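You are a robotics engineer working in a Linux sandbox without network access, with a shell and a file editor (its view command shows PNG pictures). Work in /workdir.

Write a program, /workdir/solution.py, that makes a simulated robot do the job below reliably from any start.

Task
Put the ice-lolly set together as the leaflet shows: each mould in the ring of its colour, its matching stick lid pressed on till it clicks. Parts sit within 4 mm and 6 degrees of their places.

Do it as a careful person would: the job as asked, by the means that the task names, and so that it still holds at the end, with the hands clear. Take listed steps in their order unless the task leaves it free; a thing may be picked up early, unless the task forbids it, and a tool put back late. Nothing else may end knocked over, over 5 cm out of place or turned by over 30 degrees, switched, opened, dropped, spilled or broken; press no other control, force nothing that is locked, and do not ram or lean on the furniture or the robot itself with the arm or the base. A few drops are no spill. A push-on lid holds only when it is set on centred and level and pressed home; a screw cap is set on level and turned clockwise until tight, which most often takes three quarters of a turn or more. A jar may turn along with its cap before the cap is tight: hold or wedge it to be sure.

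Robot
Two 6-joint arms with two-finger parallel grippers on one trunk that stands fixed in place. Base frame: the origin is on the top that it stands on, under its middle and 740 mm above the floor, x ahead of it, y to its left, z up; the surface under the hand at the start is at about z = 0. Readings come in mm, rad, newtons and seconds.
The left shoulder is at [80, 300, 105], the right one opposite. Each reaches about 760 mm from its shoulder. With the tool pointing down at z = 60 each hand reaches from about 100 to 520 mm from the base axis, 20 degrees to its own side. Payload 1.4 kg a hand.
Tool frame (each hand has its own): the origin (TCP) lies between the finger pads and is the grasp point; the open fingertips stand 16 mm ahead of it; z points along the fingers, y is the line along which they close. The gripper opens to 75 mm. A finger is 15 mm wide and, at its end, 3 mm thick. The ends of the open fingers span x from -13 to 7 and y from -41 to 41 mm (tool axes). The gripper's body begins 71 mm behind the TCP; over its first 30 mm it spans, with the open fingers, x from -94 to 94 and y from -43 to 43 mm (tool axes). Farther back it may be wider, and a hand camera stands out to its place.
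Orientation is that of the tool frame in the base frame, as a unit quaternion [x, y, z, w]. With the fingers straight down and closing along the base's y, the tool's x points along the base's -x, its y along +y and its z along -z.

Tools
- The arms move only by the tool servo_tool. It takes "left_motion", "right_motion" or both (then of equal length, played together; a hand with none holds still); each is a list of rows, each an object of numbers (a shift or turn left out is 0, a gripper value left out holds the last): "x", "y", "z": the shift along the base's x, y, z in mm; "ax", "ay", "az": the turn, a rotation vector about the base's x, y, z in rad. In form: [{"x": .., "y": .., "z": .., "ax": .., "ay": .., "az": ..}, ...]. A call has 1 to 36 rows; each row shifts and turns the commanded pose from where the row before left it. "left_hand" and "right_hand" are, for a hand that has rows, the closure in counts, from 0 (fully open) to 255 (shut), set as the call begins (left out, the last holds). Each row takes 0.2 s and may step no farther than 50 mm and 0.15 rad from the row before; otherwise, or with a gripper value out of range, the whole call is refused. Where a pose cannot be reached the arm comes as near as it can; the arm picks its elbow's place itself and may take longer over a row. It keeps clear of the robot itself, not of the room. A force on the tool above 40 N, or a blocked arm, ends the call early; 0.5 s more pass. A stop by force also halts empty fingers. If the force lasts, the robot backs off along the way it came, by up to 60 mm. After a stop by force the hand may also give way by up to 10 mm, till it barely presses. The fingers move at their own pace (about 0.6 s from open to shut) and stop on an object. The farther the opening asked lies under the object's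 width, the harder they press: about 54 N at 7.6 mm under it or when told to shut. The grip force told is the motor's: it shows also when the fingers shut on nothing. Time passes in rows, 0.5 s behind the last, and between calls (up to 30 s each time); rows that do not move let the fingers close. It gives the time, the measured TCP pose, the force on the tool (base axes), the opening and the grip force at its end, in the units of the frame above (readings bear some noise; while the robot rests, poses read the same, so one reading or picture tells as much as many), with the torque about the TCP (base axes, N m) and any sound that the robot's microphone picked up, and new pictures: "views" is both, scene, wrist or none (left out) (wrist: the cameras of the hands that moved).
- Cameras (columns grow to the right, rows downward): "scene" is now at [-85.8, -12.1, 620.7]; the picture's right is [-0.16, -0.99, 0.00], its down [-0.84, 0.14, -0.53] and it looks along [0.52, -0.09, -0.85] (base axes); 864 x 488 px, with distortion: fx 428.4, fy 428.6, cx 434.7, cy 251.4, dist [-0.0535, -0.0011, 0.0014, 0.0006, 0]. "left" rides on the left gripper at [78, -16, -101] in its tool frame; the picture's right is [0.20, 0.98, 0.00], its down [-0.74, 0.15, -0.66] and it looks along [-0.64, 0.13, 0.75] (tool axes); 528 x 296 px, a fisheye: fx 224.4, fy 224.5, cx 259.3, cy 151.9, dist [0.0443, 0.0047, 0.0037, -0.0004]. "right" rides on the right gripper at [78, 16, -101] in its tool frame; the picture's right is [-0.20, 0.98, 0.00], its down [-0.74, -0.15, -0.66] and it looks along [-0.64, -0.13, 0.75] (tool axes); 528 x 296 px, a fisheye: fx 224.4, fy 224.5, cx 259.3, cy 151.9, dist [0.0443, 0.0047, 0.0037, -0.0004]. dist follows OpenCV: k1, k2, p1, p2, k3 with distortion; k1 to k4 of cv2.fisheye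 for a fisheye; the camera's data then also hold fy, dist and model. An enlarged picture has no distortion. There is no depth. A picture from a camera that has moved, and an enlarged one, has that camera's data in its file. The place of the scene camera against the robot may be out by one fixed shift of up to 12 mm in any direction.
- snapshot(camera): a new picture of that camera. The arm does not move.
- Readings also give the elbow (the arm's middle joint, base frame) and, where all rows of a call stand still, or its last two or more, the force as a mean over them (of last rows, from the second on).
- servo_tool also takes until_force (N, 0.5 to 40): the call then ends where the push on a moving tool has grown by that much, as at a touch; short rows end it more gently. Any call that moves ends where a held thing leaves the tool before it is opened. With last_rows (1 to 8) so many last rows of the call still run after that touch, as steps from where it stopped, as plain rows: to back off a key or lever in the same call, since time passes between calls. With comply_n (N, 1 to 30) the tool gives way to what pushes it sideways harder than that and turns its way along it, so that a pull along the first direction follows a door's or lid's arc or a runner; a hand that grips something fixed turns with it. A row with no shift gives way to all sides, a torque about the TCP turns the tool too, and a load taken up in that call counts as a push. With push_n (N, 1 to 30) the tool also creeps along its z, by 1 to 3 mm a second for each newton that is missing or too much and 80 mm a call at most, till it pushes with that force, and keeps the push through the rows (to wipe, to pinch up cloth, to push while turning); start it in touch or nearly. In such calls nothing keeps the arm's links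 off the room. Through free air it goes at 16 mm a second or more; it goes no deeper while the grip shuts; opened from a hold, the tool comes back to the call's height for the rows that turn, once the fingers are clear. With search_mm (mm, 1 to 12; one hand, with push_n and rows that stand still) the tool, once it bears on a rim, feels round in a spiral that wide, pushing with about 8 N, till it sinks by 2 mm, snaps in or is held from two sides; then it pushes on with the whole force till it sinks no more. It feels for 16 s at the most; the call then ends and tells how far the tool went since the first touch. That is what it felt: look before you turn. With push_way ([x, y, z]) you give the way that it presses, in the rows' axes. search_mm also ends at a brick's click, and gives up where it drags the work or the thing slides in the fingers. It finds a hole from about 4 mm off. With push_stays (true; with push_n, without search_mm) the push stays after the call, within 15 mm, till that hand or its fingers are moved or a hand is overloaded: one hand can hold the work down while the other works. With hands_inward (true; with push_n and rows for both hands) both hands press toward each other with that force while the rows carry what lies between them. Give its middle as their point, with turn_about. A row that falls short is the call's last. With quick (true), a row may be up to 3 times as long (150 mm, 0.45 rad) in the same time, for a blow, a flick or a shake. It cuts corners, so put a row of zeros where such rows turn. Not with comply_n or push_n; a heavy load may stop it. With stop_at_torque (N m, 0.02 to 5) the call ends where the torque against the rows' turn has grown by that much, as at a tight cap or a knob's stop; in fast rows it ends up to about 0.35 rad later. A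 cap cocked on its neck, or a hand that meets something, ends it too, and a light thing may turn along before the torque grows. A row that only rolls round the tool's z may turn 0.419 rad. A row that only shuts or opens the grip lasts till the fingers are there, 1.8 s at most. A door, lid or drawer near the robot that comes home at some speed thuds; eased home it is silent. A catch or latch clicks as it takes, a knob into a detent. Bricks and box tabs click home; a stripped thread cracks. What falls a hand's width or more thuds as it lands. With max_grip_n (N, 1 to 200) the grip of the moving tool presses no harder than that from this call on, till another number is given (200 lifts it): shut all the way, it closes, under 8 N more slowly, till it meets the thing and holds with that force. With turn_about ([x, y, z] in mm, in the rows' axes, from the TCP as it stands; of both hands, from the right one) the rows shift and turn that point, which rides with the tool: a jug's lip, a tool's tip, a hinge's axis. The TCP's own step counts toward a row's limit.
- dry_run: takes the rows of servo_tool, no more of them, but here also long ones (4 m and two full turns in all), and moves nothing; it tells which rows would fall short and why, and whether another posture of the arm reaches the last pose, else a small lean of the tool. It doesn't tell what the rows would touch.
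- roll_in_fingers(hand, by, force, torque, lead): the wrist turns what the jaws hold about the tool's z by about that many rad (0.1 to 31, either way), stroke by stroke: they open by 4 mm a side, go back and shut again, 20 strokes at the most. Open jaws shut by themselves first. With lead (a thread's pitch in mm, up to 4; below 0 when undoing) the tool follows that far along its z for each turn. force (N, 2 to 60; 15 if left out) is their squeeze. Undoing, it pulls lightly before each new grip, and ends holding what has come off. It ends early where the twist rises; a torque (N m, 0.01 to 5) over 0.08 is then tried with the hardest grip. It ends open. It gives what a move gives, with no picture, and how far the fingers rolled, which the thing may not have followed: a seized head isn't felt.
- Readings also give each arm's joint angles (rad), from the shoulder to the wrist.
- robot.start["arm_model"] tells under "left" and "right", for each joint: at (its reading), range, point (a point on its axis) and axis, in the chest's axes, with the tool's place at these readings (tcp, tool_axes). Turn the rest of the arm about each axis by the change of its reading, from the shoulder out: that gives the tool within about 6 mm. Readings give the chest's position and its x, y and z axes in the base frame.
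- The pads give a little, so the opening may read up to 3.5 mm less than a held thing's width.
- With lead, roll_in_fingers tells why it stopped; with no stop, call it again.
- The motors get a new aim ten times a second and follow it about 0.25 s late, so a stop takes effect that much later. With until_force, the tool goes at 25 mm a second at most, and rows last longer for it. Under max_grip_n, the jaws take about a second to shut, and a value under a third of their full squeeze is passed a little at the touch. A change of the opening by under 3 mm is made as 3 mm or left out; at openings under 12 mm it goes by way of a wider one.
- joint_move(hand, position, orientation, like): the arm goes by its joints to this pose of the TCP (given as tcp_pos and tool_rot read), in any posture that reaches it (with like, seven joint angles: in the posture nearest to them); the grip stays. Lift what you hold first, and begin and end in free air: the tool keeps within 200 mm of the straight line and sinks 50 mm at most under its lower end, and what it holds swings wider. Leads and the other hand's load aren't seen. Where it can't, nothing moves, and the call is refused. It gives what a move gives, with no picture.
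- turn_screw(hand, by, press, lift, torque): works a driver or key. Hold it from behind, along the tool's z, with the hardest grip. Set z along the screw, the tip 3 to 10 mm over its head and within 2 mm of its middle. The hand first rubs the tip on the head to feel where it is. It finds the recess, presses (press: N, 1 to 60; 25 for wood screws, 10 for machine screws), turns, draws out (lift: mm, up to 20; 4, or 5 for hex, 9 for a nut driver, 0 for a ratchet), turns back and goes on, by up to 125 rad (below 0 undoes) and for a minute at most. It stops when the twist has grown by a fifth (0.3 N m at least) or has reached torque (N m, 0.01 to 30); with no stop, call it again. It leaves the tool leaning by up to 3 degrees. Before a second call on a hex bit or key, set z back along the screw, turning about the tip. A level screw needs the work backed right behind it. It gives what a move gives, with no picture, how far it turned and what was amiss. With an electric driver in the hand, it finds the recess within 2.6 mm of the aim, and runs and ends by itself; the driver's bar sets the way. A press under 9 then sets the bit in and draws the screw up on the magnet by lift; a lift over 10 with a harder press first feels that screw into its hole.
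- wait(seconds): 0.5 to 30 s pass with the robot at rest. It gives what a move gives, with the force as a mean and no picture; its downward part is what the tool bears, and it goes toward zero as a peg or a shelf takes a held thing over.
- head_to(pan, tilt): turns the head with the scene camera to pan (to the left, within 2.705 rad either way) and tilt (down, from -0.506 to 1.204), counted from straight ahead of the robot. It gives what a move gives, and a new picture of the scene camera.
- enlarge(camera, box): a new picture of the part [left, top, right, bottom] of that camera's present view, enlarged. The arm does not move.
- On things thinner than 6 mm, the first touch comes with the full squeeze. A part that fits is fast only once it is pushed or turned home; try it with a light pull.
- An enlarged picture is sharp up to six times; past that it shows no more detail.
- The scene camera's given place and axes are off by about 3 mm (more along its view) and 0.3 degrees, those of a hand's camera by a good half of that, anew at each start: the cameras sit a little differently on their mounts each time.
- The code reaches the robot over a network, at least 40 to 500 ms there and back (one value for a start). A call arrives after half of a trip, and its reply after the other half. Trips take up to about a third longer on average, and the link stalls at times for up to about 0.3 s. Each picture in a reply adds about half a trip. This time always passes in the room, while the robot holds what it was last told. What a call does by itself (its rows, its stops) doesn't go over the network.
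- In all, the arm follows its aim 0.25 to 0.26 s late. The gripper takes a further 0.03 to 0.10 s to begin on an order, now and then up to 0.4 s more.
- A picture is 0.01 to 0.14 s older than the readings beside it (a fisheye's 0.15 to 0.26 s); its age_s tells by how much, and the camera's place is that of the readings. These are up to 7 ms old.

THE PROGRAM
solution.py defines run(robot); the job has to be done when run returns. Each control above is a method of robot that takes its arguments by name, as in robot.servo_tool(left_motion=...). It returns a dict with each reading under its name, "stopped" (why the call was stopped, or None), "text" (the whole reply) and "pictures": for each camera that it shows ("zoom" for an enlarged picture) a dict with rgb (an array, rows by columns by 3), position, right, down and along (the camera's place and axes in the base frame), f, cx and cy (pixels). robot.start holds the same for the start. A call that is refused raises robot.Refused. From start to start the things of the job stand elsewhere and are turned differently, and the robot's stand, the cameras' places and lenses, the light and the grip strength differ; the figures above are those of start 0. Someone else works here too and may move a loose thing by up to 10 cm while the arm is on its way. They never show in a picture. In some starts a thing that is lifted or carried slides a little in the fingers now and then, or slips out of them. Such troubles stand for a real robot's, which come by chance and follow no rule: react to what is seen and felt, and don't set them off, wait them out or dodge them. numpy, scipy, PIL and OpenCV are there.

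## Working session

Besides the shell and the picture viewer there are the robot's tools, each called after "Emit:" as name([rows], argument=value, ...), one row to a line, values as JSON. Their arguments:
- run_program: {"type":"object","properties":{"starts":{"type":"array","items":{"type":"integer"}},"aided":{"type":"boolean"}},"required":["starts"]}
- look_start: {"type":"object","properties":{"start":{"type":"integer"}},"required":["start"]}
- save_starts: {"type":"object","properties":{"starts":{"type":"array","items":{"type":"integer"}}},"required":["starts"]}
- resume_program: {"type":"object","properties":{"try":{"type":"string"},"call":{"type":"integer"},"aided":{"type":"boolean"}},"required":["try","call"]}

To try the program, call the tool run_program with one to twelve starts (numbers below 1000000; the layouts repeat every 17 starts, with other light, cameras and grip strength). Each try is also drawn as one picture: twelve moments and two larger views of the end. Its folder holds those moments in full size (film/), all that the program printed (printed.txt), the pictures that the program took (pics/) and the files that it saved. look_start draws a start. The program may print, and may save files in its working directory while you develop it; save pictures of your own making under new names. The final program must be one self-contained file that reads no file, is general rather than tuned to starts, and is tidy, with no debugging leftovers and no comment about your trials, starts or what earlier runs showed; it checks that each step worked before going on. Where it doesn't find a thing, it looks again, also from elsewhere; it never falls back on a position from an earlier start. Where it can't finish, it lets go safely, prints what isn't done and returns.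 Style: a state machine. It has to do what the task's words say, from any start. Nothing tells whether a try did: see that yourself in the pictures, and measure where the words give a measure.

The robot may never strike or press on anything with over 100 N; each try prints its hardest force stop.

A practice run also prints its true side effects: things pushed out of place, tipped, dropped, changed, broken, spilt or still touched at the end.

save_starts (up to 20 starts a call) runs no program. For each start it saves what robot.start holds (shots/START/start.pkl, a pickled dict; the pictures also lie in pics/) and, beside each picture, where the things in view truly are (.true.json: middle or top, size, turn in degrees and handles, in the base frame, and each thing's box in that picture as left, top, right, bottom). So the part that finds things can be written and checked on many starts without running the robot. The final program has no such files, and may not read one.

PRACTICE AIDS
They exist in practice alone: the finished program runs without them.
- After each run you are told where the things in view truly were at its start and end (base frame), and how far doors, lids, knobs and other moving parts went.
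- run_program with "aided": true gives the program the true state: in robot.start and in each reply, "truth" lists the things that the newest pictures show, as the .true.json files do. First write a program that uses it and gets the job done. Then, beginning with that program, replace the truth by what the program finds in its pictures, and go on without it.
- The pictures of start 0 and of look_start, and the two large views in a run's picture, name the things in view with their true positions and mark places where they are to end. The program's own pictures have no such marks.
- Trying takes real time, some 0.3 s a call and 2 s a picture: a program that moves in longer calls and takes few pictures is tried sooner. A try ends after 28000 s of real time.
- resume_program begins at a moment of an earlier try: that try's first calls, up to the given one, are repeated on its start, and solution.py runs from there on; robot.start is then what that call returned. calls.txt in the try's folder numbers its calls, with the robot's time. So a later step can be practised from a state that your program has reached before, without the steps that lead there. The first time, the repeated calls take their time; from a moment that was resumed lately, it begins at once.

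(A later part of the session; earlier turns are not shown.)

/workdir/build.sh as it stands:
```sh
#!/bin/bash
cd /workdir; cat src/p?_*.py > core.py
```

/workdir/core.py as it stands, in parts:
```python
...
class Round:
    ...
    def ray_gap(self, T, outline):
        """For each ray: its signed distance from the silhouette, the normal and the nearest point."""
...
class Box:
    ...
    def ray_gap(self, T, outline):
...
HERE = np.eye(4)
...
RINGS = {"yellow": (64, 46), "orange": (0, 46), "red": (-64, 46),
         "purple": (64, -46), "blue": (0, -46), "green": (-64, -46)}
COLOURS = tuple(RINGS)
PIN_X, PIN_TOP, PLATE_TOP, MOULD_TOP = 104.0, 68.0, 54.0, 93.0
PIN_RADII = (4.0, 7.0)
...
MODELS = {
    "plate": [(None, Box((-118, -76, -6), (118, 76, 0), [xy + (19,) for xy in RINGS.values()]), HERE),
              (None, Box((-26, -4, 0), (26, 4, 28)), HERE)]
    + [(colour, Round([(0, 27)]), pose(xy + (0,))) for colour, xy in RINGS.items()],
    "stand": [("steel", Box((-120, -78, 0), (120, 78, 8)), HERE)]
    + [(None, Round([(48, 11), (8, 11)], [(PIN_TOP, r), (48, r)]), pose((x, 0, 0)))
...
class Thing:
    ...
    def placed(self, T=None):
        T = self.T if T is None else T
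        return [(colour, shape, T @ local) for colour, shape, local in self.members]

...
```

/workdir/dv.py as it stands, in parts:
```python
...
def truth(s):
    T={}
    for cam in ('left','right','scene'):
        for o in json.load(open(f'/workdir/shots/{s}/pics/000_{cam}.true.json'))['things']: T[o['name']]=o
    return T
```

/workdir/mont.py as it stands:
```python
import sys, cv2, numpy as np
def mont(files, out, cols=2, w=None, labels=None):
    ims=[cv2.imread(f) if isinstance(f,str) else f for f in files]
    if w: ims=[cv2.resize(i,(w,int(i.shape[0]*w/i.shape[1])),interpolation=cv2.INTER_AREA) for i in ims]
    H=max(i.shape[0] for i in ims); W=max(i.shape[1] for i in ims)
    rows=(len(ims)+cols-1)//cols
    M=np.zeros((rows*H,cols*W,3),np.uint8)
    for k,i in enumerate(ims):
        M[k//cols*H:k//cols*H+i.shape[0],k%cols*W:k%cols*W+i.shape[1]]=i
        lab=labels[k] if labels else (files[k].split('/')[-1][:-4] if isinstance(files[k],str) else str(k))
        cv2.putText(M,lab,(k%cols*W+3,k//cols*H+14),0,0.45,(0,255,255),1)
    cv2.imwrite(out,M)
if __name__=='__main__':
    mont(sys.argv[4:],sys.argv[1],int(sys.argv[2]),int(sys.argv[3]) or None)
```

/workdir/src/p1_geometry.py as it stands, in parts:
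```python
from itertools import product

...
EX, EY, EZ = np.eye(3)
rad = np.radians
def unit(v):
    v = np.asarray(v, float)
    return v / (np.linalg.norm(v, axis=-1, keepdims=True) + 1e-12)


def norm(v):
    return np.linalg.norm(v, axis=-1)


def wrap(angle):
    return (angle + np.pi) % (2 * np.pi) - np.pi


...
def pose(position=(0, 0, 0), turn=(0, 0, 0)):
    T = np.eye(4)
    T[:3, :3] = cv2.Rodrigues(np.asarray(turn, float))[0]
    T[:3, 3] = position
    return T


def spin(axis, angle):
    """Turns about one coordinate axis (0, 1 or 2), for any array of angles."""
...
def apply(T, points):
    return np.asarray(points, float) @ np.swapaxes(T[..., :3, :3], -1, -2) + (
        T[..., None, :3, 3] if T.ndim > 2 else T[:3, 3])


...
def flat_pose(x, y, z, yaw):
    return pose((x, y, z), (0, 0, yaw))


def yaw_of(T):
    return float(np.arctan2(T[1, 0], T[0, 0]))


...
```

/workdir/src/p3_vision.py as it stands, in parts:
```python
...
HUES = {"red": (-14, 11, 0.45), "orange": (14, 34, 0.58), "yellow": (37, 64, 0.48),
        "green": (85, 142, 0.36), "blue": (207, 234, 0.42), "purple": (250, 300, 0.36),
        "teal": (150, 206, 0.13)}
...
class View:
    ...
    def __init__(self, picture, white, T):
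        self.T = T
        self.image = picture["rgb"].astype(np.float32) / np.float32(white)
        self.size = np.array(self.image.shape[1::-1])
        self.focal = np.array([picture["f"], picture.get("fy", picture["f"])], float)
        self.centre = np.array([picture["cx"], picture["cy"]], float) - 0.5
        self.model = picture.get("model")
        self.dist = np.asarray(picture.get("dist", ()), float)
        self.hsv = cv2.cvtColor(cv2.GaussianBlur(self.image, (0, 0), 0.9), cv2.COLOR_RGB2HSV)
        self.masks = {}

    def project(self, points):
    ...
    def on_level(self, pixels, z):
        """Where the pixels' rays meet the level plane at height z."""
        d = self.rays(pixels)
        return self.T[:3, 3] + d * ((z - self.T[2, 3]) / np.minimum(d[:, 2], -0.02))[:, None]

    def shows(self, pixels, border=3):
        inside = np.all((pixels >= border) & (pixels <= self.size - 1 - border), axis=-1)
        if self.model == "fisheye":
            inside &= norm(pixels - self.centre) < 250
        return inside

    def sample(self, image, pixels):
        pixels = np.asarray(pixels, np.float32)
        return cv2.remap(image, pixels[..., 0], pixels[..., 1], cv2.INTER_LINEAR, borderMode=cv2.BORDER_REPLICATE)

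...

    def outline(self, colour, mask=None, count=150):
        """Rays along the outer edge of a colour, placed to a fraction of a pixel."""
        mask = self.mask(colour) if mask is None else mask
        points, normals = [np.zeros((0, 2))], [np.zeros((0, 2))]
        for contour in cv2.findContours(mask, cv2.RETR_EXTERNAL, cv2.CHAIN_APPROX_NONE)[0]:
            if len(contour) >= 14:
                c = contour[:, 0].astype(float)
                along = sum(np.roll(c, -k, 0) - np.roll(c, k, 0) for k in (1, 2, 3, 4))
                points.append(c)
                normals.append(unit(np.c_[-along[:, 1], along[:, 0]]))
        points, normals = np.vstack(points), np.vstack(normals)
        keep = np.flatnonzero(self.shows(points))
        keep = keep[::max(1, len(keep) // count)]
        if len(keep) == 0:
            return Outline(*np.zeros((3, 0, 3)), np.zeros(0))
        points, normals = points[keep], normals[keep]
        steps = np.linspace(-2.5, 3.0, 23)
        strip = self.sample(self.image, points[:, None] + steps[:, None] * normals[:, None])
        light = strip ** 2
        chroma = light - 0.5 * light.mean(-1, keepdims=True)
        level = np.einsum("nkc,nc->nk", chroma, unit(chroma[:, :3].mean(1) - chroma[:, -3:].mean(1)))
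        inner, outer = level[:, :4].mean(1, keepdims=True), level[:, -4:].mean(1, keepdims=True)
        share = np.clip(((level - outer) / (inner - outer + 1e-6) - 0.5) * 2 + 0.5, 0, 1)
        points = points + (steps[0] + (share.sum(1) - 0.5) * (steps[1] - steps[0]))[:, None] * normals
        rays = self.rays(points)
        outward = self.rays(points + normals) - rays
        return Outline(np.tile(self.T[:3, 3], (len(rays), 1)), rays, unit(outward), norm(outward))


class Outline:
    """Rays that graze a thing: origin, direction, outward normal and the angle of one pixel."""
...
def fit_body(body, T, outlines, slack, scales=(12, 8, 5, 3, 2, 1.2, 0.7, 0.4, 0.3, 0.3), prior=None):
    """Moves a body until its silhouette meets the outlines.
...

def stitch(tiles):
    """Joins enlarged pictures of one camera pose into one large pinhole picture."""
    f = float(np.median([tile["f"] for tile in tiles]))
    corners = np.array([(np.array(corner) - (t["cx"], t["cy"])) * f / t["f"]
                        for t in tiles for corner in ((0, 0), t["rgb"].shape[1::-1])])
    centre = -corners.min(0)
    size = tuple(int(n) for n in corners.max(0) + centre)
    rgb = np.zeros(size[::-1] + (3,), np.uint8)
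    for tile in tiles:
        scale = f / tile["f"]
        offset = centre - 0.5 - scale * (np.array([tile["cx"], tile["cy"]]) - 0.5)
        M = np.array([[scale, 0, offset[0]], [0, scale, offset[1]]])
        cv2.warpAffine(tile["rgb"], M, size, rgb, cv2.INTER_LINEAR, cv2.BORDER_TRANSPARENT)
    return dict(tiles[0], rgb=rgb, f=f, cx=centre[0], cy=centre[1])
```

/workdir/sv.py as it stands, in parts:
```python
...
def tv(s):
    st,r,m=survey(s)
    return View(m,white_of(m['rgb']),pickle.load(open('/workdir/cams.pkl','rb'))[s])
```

View /workdir/v/a.png

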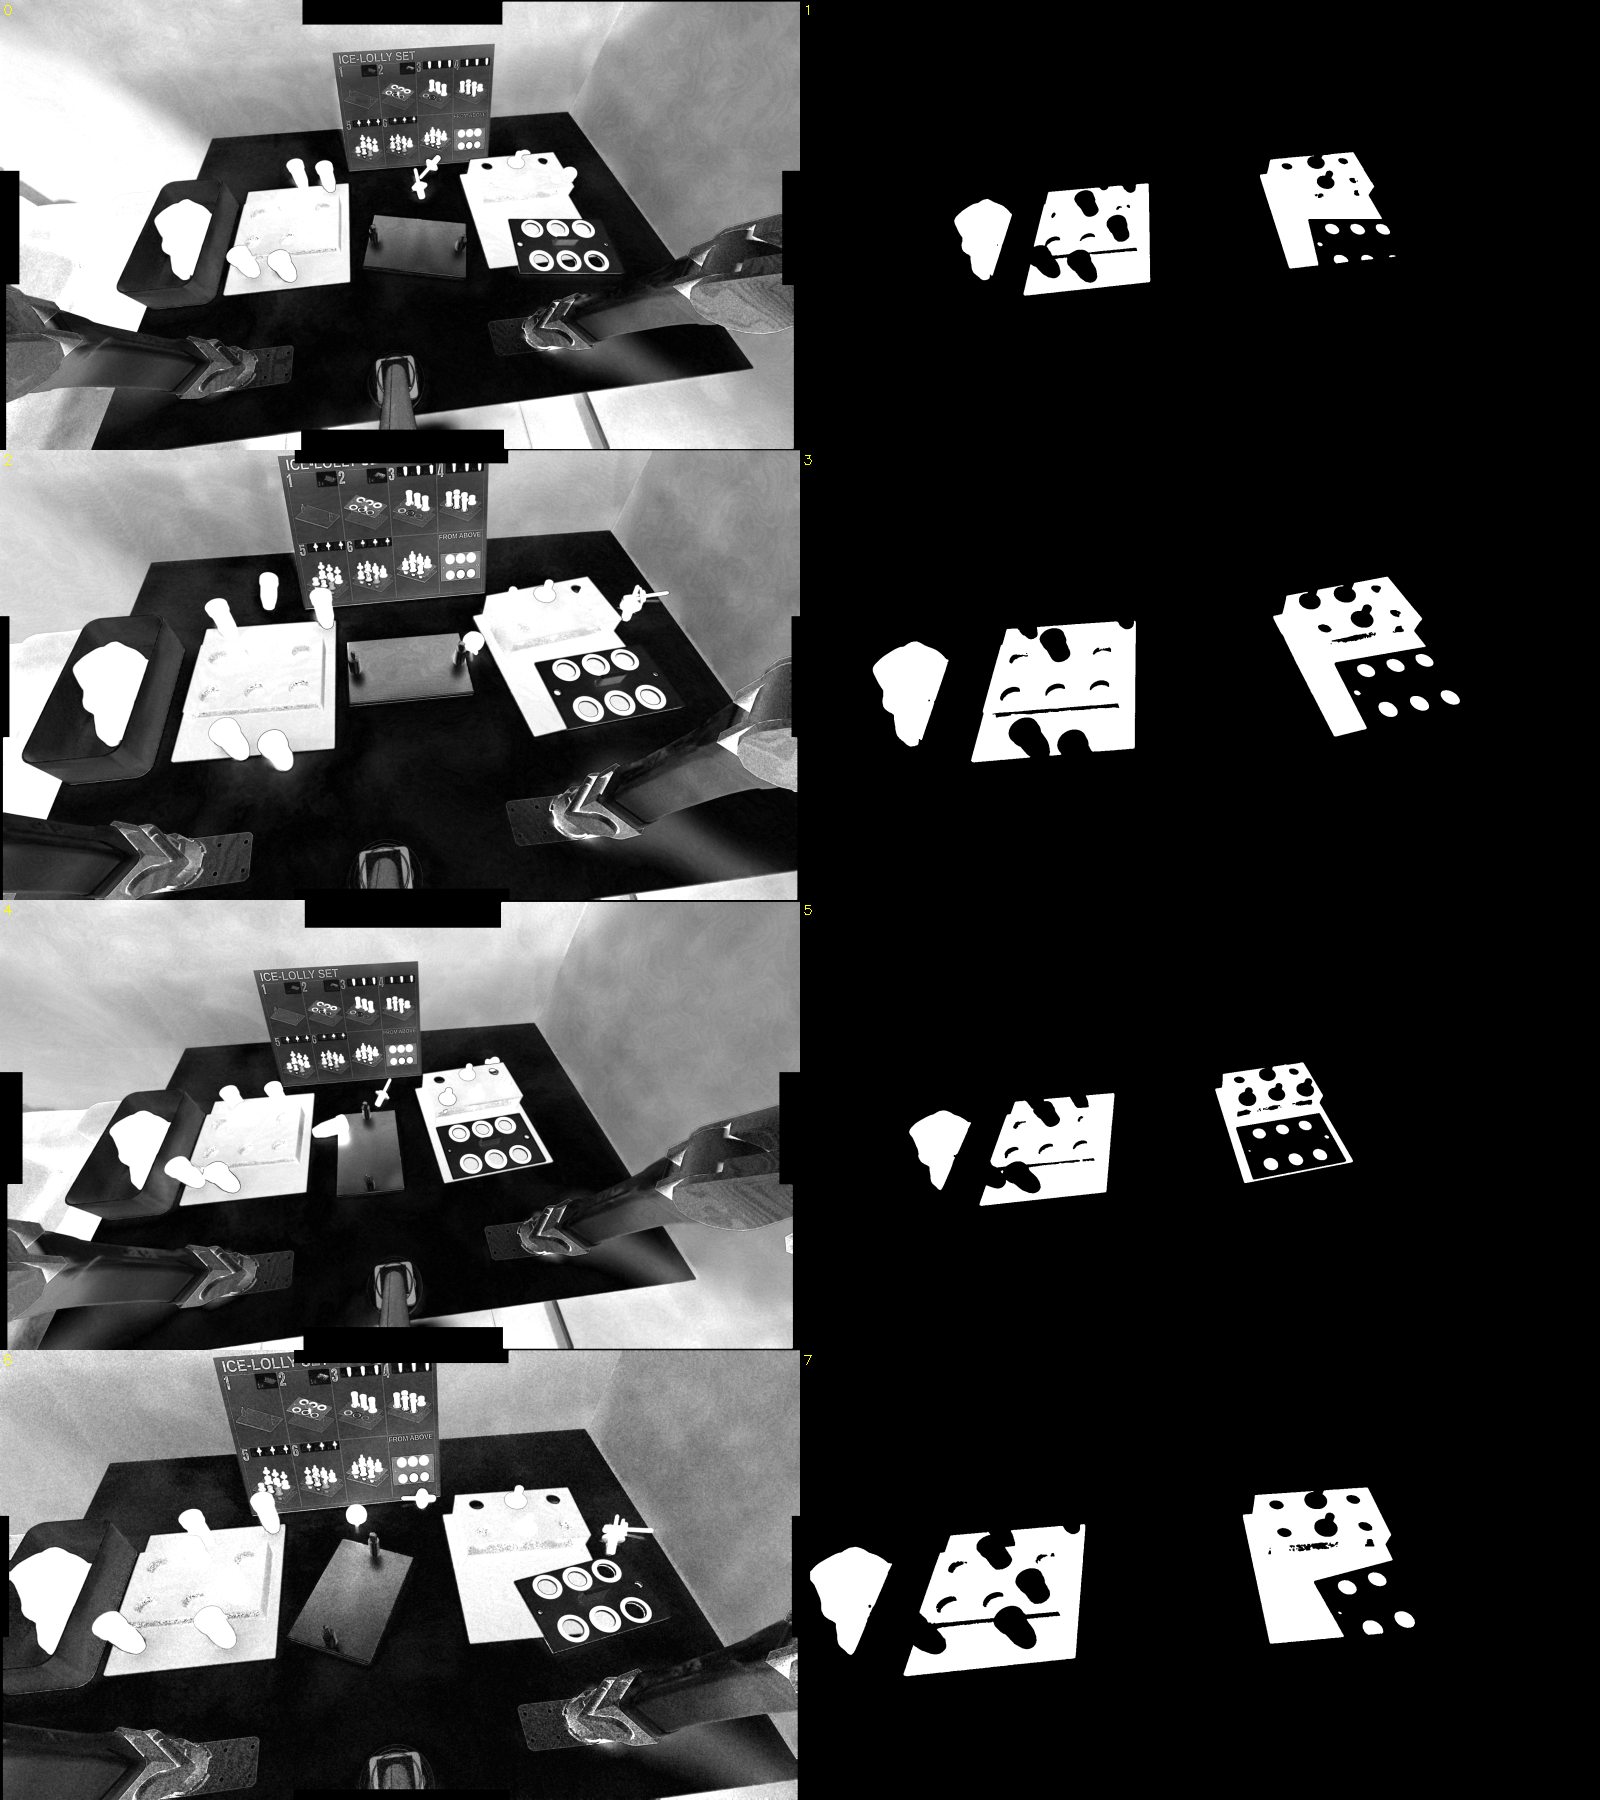

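```bash
cd /workdir && cat > src/p4_finding.py <<'EOF'


# ---------------------------------------------------------------------------
# Finding the furniture, the stand and the plate in a picture of the whole table
# ---------------------------------------------------------------------------

def dots(start, end, spacing=12.0):
    return np.linspace(start, end, 2 + int(norm(np.subtract(end, start)) / spacing))


def border(box, grow, spacing=20.0):
    """Points round the upper face of a box, that far outside its edge."""
    (a, b, _), (c, d, z) = box.low - grow, box.high + (grow, grow, 0)
    corners = [(a, b, z), (c, b, z), (c, d, z), (a, d, z)]
    return np.vstack([dots(corners[k - 1], corners[k], spacing) for k in range(4)])


def search_level(view, feature, wanted, unwanted, centre, spans, steps):
    """The level pose at which a feature image is highest on some points and lowest on others."""
    probes = np.vstack([wanted, unwanted])
    weights = np.r_[np.full(len(wanted), 1 / len(wanted)), np.full(len(unwanted), -1 / len(unwanted))]
    feature = cv2.GaussianBlur(feature.astype(np.float32), (0, 0), 1.5)
    steps = np.array(steps, float)
    for _ in range(4):
        xs, ys, yaws = (c + np.arange(-s, s + 1e-6, d) for c, s, d in zip(centre, spans, steps))
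        grid = np.array(list(product(xs, ys, [0.0])))
        scores = np.array([view.sample(feature, view.project(grid[:, None] + apply(spin(2, yaw), probes))) @ weights
                           for yaw in yaws])
        k, n = np.unravel_index(scores.argmax(), scores.shape)
        centre, spans, steps = (grid[n, 0], grid[n, 1], yaws[k]), 1.5 * steps * (np.array(spans) > 0), steps / 2
    return flat_pose(centre[0], centre[1], 0, centre[2]), float(scores.max())


def find_table(view):
    """The table's corner between the two walls."""
    bare = (view.hsv[..., 1] < 0.08) & (view.hsv[..., 2] > 0.3)
    inside, outside = ([*dots((-g, g, 0), (-g, 1100, 0), 40), *dots((-g, g, 0), (-500, g, 0), 25)] for g in (9, -9))
    return Thing("table", search_level(view, bare, inside, outside, (780, -700, 0), (160, 260, 0), (10, 10, 1))[0])


def find_leaflet(view):
    """The leaflet, by the lines between its panels."""
    grey = view.image.mean(-1)
    lines = cv2.morphologyEx(cv2.GaussianBlur(grey, (0, 0), 1), cv2.MORPH_BLACKHAT, np.ones((9, 9)))
    lines = cv2.dilate(np.clip(lines / (grey + 0.1), 0, 0.1) * 10, np.ones((3, 3)))
    tilt = MODELS["leaflet"][0][2]

    def grid(shift):
        upright = [dots((0, y + shift, 10), (0, y + shift, 200), 24) for y in np.linspace(-203, 203, 5)]
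        level = [dots((0, -200, z + shift), (0, 200, z + shift), 24) for z in (8, 136)]
        return apply(tilt, np.vstack(upright + level))

    T, score = search_level(view, lines, grid(0), grid(9), (590, -30, 0), (110, 260, rad(12)), (5, 5, rad(2)))
    return Thing("leaflet", T) if score > 0.15 else None


def find_basket(view):
    """The washing basket, by the cloth that shows over its near wall."""
    count, labels, stats, _ = cv2.connectedComponentsWithStats(view.mask("teal") * (view.hsv[..., 1] > 0.5))
    cloth = 1 + np.argmax(stats[1:, cv2.CC_STAT_AREA]) if count > 1 else 0
    if not cloth or stats[cloth, cv2.CC_STAT_AREA] < (view.focal[0] / 20) ** 2:
        return None
    points = view.on_level(np.argwhere(labels == cloth)[::20, ::-1], 90)
    return Thing("basket", flat_pose(np.median(points[:, 0]) + 25, np.percentile(points[:, 1], 1) + 70, 0, 0))


def find_rack(view, kind, side):
    thing = Thing(kind, HERE)
    board, roof = thing.members[0][1], thing.members[1][1]
    inside = np.vstack([border(board, -8), border(roof, -8, 40)])
    outside = border(board, 12) - (0, 0, 8)
    thing.T, score = search_level(view, view.mask("teal") * (view.hsv[..., 1] < 0.5), inside, outside,
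                                  (360, side * 290, 0), (140, 260, rad(36)), (14, 14, rad(6)))
    return thing if score > 0.3 else None


def steel_outline(view, T):
    """The stand's edge against the table, looked for near where the pose puts it."""
    hull = cv2.convexHull(np.float32(view.project(MODELS["stand"][0][1].corners(T)[0])))[:, 0].astype(float)
    sides = [(dots(a, b, 6)[2:-2], unit(b - a)) for a, b in zip(hull, np.roll(hull, -1, 0))]
    points = np.vstack([p for p, _ in sides])
    normals = np.vstack([np.tile((d[1], -d[0]), (len(p), 1)) for p, d in sides])
    steps = np.arange(-12, 16, 0.5)
    pixels = points[:, None] + steps[:, None] * normals[:, None]
    grey, saturation = view.sample(view.image, pixels).mean(-1), view.sample(view.hsv, pixels)[..., 1]
    beyond = np.min([np.roll(grey, -k, 1) for k in range(3, 13)], 0)
    rise = (beyond - np.roll(grey, 3, 1))[:, 3:-13]
    rows, at = np.arange(len(points)), rise.argmax(1) + 3
    window = at[:, None] + np.arange(-3, 6)
    near = grey[rows[:, None], window]
    share = np.clip((near - near[:, :1]) / (near[:, -1:] - near[:, :1] + 1e-6), 0, 1)
    points = points + (steps[window[:, -1]] - 0.5 * (share.sum(1) - 0.5))[:, None] * normals
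    good = (rise.max(1) > 0.1) & (saturation[rows, at + 8] < 0.1) & (saturation[rows, at - 3] < 0.3) & view.shows(points)
    return view.grazing(points[good], normals[good])


def pin_contrast(view, T, x, radius):
    """How sharply the sides and the top of a pin of that radius show at that end of the stand."""
    top = apply(T, (x, 0, PIN_TOP))
    toward = unit((top - view.T[:3, 3]) * (1, 1, 0))
    turns = np.r_[np.full(6, -np.pi / 2), np.linspace(-1.2, 1.2, 6), np.full(6, np.pi / 2)]
    outward = np.cos(turns)[:, None] * toward + np.sin(turns)[:, None] * np.cross(EZ, toward)
    drop = np.r_[np.linspace(13, 3, 6), np.full(6, 2.0), np.linspace(3, 13, 6)]
    best = 0.0
    for shift in product(np.arange(-1.5, 1.6, 0.5), repeat=2):
        rims = top + (*shift, 0) - drop[:, None] * EZ + np.multiply.outer((radius - 0.8, radius + 0.8), outward)
        inner, outer = view.sample(view.image, view.project(rims)).mean(-1)
        best = max(best, float(np.mean(np.sqrt(np.abs(np.log((inner + 0.02) / (outer + 0.02)))))))
    return best


def fit_stand(view, T):
    slack = (8, 8, 0.01, 1e-5, 1e-5, 0.1)
    for scales in ((6, 4, 2, 1), (1, 0.7, 0.5)):
        fit = fit_body(MODELS["stand"], T, {"steel": steel_outline(view, T)}, slack, scales)
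        T = fit.T
    return fit


def thick_pin_lead(view, T):
    """Positive if the thick pin is at the +x end of the pose."""
    return sum(np.sign(x) * (pin_contrast(view, T, x, PIN_RADII[1]) - pin_contrast(view, T, x, PIN_RADII[0]))
               for x in (-PIN_X, PIN_X))


def find_stand(view):
    _, saturation, value = np.moveaxis(view.hsv, -1, 0)
    dark = np.clip(0.95 - value, 0, 0.45) * (saturation < 0.25) * (1 - view.mask("teal")) * (value > 0.15)
    base = MODELS["stand"][0][1]
    T, _ = search_level(view, dark, np.vstack([border(base, -9), border(base, -40)]), border(base, 12),
                        (330, -50, 0), (150, 280, rad(90)), (14, 14, rad(7.5)))
    fit = fit_stand(view, T)
    if fit.count < 50:
        return None
    return Thing("stand", fit.T if thick_pin_lead(view, fit.T) > 0 else fit.T @ spin(2, np.pi))


def blobs(mask, least):
    """The pixels (column, row) of each connected patch of a mask, the largest first."""
    _, labels, stats, _ = cv2.connectedComponentsWithStats(mask)
    return [np.argwhere(labels[top:top + height, left:left + width] == k)[:, ::-1] + (left, top)
            for k, (left, top, width, height, area) in sorted(enumerate(stats), key=lambda item: -item[1][4])
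            if k and area >= least]


def find_plate(view):
    """The plate, by the pair of coloured patches that best explains its other rings."""
    turns = np.linspace(0, 2 * np.pi, 12, endpoint=False)
    band = 23 * np.c_[np.cos(turns), np.sin(turns), 0 * turns]
    middles = {colour: [(p.min(0) + p.max(0)) / 2 for p in blobs(view.mask(colour), (view.focal[0] / 70) ** 2)[:4]]
               for colour in COLOURS}
    best, most = None, 0.0
    for (first, second), z in product(combinations(COLOURS, 2), (12, PLATE_TOP)):
        step = np.subtract(RINGS[second], RINGS[first])
        for pixels in product(middles[first], middles[second]):
            a, b = view.on_level(pixels, z)
            if abs(norm(b - a) / norm(step) - 1) < 0.12:
                T = pose((a + b) / 2, EZ * (np.arctan2(*(b - a)[1::-1]) - np.arctan2(*step[::-1])))
                T = T @ pose((*-np.add(RINGS[first], RINGS[second]) / 2, 0))
                seen = sum(view.sample(view.mask(colour), view.project(apply(T, band + (*xy, 0)))[None]).mean()
                           for colour, xy in RINGS.items())
                if seen > most:
                    best, most = T, seen
    if most < 2.0:
        return None
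    plate = Thing("plate", best)
    plate.T = fit_thing(plate, [view], (15, 15, 25, 0.15, 0.15, 0.15)).T
    return plate
EOF
python3 - <<'EOF'
p='/workdir/src/p3_vision.py'
s=open(p).read()
s=s.replace('''        rays = self.rays(points)
        outward = self.rays(points + normals) - rays
        return Outline(''','''        return self.grazing(points, normals)

    def grazing(self, points, normals):
        if len(points) == 0:
            return Outline(*np.zeros((3, 0, 3)), np.zeros(0))
        rays = self.rays(points)
        outward = self.rays(points + normals) - rays
        return Outline(''')
s=s.replace('''        if len(keep) == 0:
            return Outline(*np.zeros((3, 0, 3)), np.zeros(0))
        points, normals = points[keep], normals[keep]
''','''        points, normals = points[keep], normals[keep]
        if len(keep) == 0:
            return self.grazing(points, normals)
''')
s=s.replace('''def stitch(''','''def outlines_near(members, views, reach, count=150):
    """The outlines of each colour that pass within reach (mm) of members of that colour."""
    outlines = {}
    for colour in {colour for colour, _, _ in members if colour in HUES}:
        for view in views:
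            outline = view.outline(colour)
            if len(outline):
                gap = np.min([shape.ray_gap(T, outline)[0] for c, shape, T in members if c == colour], 0)
                near = np.flatnonzero(gap < reach)
                outline = outline[near[::max(1, len(near) // count)]]
                outlines[colour] = outlines[colour] + outline if colour in outlines else outline
    return outlines


def fit_thing(thing, views, slack, reach=15.0):
    scales = [scale for scale in (20, 12, 8, 5, 3, 2, 1.2, 0.7, 0.4, 0.3, 0.3) if scale < reach]
    return fit_body(thing.members, thing.T, outlines_near(thing.placed(), views, reach), slack, scales)


def stitch(''')
s=s.replace('''    def outline(self, colour, mask=None, count=150):
        """Rays along the outer edge of a colour, placed to a fraction of a pixel."""
        mask = self.mask(colour) if mask is None else mask
        points, normals = [np.zeros((0, 2))], [np.zeros((0, 2))]
        for contour in cv2.findContours(mask,''','''    def outline(self, colour):
        """Rays along the outer edges of a colour."""
        if colour not in self.edges:
            self.edges[colour] = self.edge(colour)
        return self.grazing(*self.edges[colour])

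    def edge(self, colour):
        """Points along the outer edges of a colour, placed to a fraction of a pixel, and their normals."""
        points, normals = [np.zeros((0, 2))], [np.zeros((0, 2))]
        for contour in cv2.findContours(self.mask(colour),''')
s=s.replace('''        keep = np.flatnonzero(self.shows(points))
        keep = keep[::max(1, len(keep) // count)]
''','''        keep = np.flatnonzero(self.shows(points))[::8 if colour == "teal" else 2]
''')
s=s.replace('''        if len(keep) == 0:
            return self.grazing(points, normals)
''','''        if len(keep) == 0:
            return points, normals
''')
s=s.replace('''        points = points + (steps[0] + (share.sum(1) - 0.5) * (steps[1] - steps[0]))[:, None] * normals
        return self.grazing(points, normals)
''','''        return points + (steps[0] + (share.sum(1) - 0.5) * (steps[1] - steps[0]))[:, None] * normals, normals
''')
s=s.replace("self.masks = {}","self.masks, self.edges = {}, {}")
open(p,'w').write(s)
p='/workdir/src/p1_geometry.py'
s=open(p).read().replace('from itertools import product','from itertools import combinations, product')
open(p,'w').write(s)
EOF
./build.sh; cat > t_furn.py <<'EOF'
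from sv import *
import time
def f3(t): return 'None' if t is None else '(%.1f %.1f %.1f)'%(t.T[0,3],t.T[1,3],np.degrees(yaw_of(t.T)))
for s in range(17):
    v=tv(s); tr=truth(s); t0=time.time()
    tb=find_table(v); t1=time.time(); lf=find_leaflet(v); t2=time.time(); bs=find_basket(v); m=find_rack(v,'mould rack',1); l=find_rack(v,'lid rack',-1); t3=time.time(); st=find_stand(v); t4=time.time(); pl=find_plate(v); t5=time.time()
    hs=[]
    for r in (m,l):
        f=fit_thing(r,[v],(8,8,8,.01,.01,.05),8); r.T=f.T; hs.append(round(f.T[2,3],1))
    o=tr['steel lolly stand']; p=tr['white rack plate']
    d=lambda t,o:np.r_[t.T[:2,3]-o['centre'][:2],np.degrees(wrap(yaw_of(t.T)-rad(o['yaw'])))]
    print(s,f3(tb),f3(lf),f3(bs),f3(m),f3(l),hs,'st',d(st,o),'%.2f'%thick_pin_lead(v,st.T),'pl',d(pl,p),round(pl.T[2,3],1))
print(np.diff([t0,t1,t2,t3,t4,t5]))
EOF
python3 t_furn.py | sed 's/np.float64//g'
```

```text
0 (790.0 -692.5 0.0) (566.9 -161.9 -2.8) (381.0 456.2 0.0) (375.7 225.1 0.1) (376.3 -386.3 5.6) [(-1.0), (-2.0)] st [ 1.79 -0.31 -0.26] 0.43 pl [ 0.17 -0.2   0.07] 13.6
1 (790.0 -686.2 0.0) (590.6 -77.5 0.0) (380.4 457.5 0.0) (375.0 225.1 0.1) (376.5 -386.2 0.1) [(-0.5), (-2.0)] st [ 0.93 -0.32 -0.02] 0.52 pl [ 0.28 -0.19 -0.08] 13.0
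2 (788.8 -691.2 0.0) (586.9 -128.1 -0.5) (380.6 457.5 0.0) (374.5 224.8 0.2) (373.5 -379.3 0.5) [(-0.0), (-1.7)] st [ 0.92 -1.12  0.36] 0.44 pl [-0.15  0.27 -0.07] 14.3
3 (741.2 -641.2 0.0) (530.6 -123.8 -2.3) (333.9 507.0 0.0) (325.3 275.3 0.1) (297.7 -299.8 -9.7) [(-0.7), (-0.7)] st [ 1.86 -0.18  0.04] 0.48 pl [ 0.   -0.02  0.11] 13.9
4 (787.5 -785.0 0.0) (564.4 -136.9 0.7) (304.4 356.5 0.0) (375.1 124.6 0.1) (377.0 -486.6 0.2) [(-0.5), (-1.9)] st [-0.33 -1.37 -0.09] 0.42 pl [ 0.07 -0.15 -0.03] 13.8
5 (790.0 -792.5 0.0) (573.8 -181.9 0.0) (360.2 356.6 0.0) (375.6 124.7 0.1) (376.8 -486.4 0.1) [(-1.1), (-1.8)] st [ 1.06 -0.32  0.4 ] 0.28 pl [-0.06  0.2   0.5 ] 14.0
6 (791.2 -593.8 0.0) (577.5 50.0 1.2) (384.9 556.5 0.0) (376.0 325.8 0.1) (361.4 -292.1 -1.0) [(-1.8), (-0.1)] st [ 1.18 -0.21  0.46] 0.53 pl [-0.48  0.22  0.45] 14.3
7 (792.5 -593.8 0.0) (588.1 20.0 0.5) (385.9 556.7 0.0) (376.0 325.9 0.0) (394.7 -288.7 0.8) [(-1.4), (-0.9)] st [ 1.22  0.04 -0.18] 0.40 pl [ 0.2  -0.2   0.28] 13.4
8 (788.8 -583.8 0.0) (589.4 12.5 0.0) (386.3 557.1 0.0) (376.8 326.4 0.1) (376.8 -285.6 -0.1) [(-2.8), (-1.5)] st [ 1.02 -0.03 -0.37] 0.41 pl [ 0.03 -0.02  0.33] 13.7
9 (788.8 -791.2 0.0) (580.6 -141.9 2.0) (360.0 356.4 0.0) (347.3 119.8 -0.1) (417.9 -477.7 10.9) [(-1.6), (-0.3)] st [ 0.1  -0.63  0.32] 0.39 pl [ 0.02 -0.12  0.37] 13.7
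10 (788.8 -692.5 0.0) (585.0 -75.6 0.5) (380.9 456.9 0.0) (379.0 209.0 -1.2) (376.4 -400.9 8.4) [(-1.0), (-1.1)] st [ 1.75  0.2  -0.3 ] 0.50 pl [ 0.09 -0.06  0.26] 13.8
11 (746.2 -682.5 0.0) (536.2 -78.8 -0.8) (331.4 456.7 0.0) (325.5 225.1 0.1) (321.5 -366.6 0.2) [(-1.0), (-0.5)] st [-0.02  0.74 -0.02] 0.49 pl [-0.34  0.35  0.25] 14.4
12 (792.5 -685.0 0.0) (580.0 -53.1 -2.5) (379.2 457.1 0.0) (375.4 225.2 0.2) (376.6 -385.9 0.1) [(-1.1), (-1.4)] st [ 1.24 -0.48  0.  ] 0.58 pl [-0.09  0.07  0.07] 14.1
13 (792.5 -587.5 0.0) (581.9 45.0 0.2) (387.0 557.2 0.0) (376.2 326.1 0.1) (266.2 -301.7 -3.8) [(-2.0), (0.0)] st [0.69 0.39 0.28] 0.43 pl [ 0.49 -0.45 -0.06] 13.1
14 (742.5 -638.8 0.0) (534.4 -20.0 -1.0) (333.5 507.0 0.0) (325.1 275.3 0.1) (326.3 -336.0 0.1) [(-0.9), (-1.7)] st [ 0.97 -0.87  0.26] 0.51 pl [ 0.06 -0.09 -0.18] 13.9
15 (792.5 -590.0 0.0) (575.6 73.1 -0.3) (386.4 557.4 0.0) (375.6 325.7 0.1) (372.5 -262.2 5.1) [(-1.1), (-1.9)] st [ 1.05  0.4  -0.22] 0.43 pl [ 0.45 -0.45  0.09] 13.0
16 (788.8 -582.5 0.0) (581.9 0.0 -2.0) (384.6 556.8 0.0) (375.8 307.7 -4.7) (376.8 -285.7 0.1) [(-1.2), (-2.0)] st [ 1.52 -0.75 -0.37] 0.54 pl [ 0.1  -0.17 -0.2 ] 13.8
[0.02 0.52 0.19 0.13 0.29]
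```

```bash
cd /workdir && python3 - <<'EOF'
from sv import *
from mont import mont
ims=[]
for s in (1,12):
    v=tv(s); T=flat_pose(345,-80,0,rad(-90))
    o=steel_outline(v,T)
    g,n,p=MODELS['stand'][0][1].ray_gap(T,o)
    for name,k in (('far',n[:,0]>.5),('near',n[:,0]<-.5),('left',n[:,1]>.7),('right',n[:,1]<-.7)):
        print(s,name,k.sum(),np.percentile(g[k],[25,50,75]))
    for P in ((345-78,-80,4),(345+78,-80,8),(345,24,55),(345,-184,55)):
        c=v.project(np.array(P,float)); x0,y0=int(c[0])-28,int(c[1])-28
        im=cv2.resize(np.clip(v.image[y0:y0+56,x0:x0+56]*210,0,255).astype(np.uint8)[:,:,::-1],None,fx=7,fy=7,interpolation=cv2.INTER_CUBIC)
        pts=np.vstack([dots((267,-120,0),(267,-40,0),3),dots((423,-120,8),(423,-40,8),3)]+[c_ for _,sh,l in MODELS['stand'][1:] for c_ in sh.corners(T@l,16)])
        for u in (v.project(pts)-(x0,y0)+.5)*7-.5: cv2.circle(im,(int(u[0]),int(u[1])),1,(0,0,255),-1)
        ims.append(im)
mont(ims,'v/a.png',4)
EOF
```

```text
1 far 47 [0.66 0.77 0.84]
1 near 52 [-0.81 -0.75 -0.69]
1 left 26 [-0.36  0.09  0.52]
1 right 23 [0.28 0.38 0.53]
12 far 43 [0.88 0.95 1.12]
12 near 48 [-1.17 -1.04 -0.86]
12 left 24 [-0.82 -0.47 -0.33]
12 right 21 [0.29 0.37 0.61]
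```

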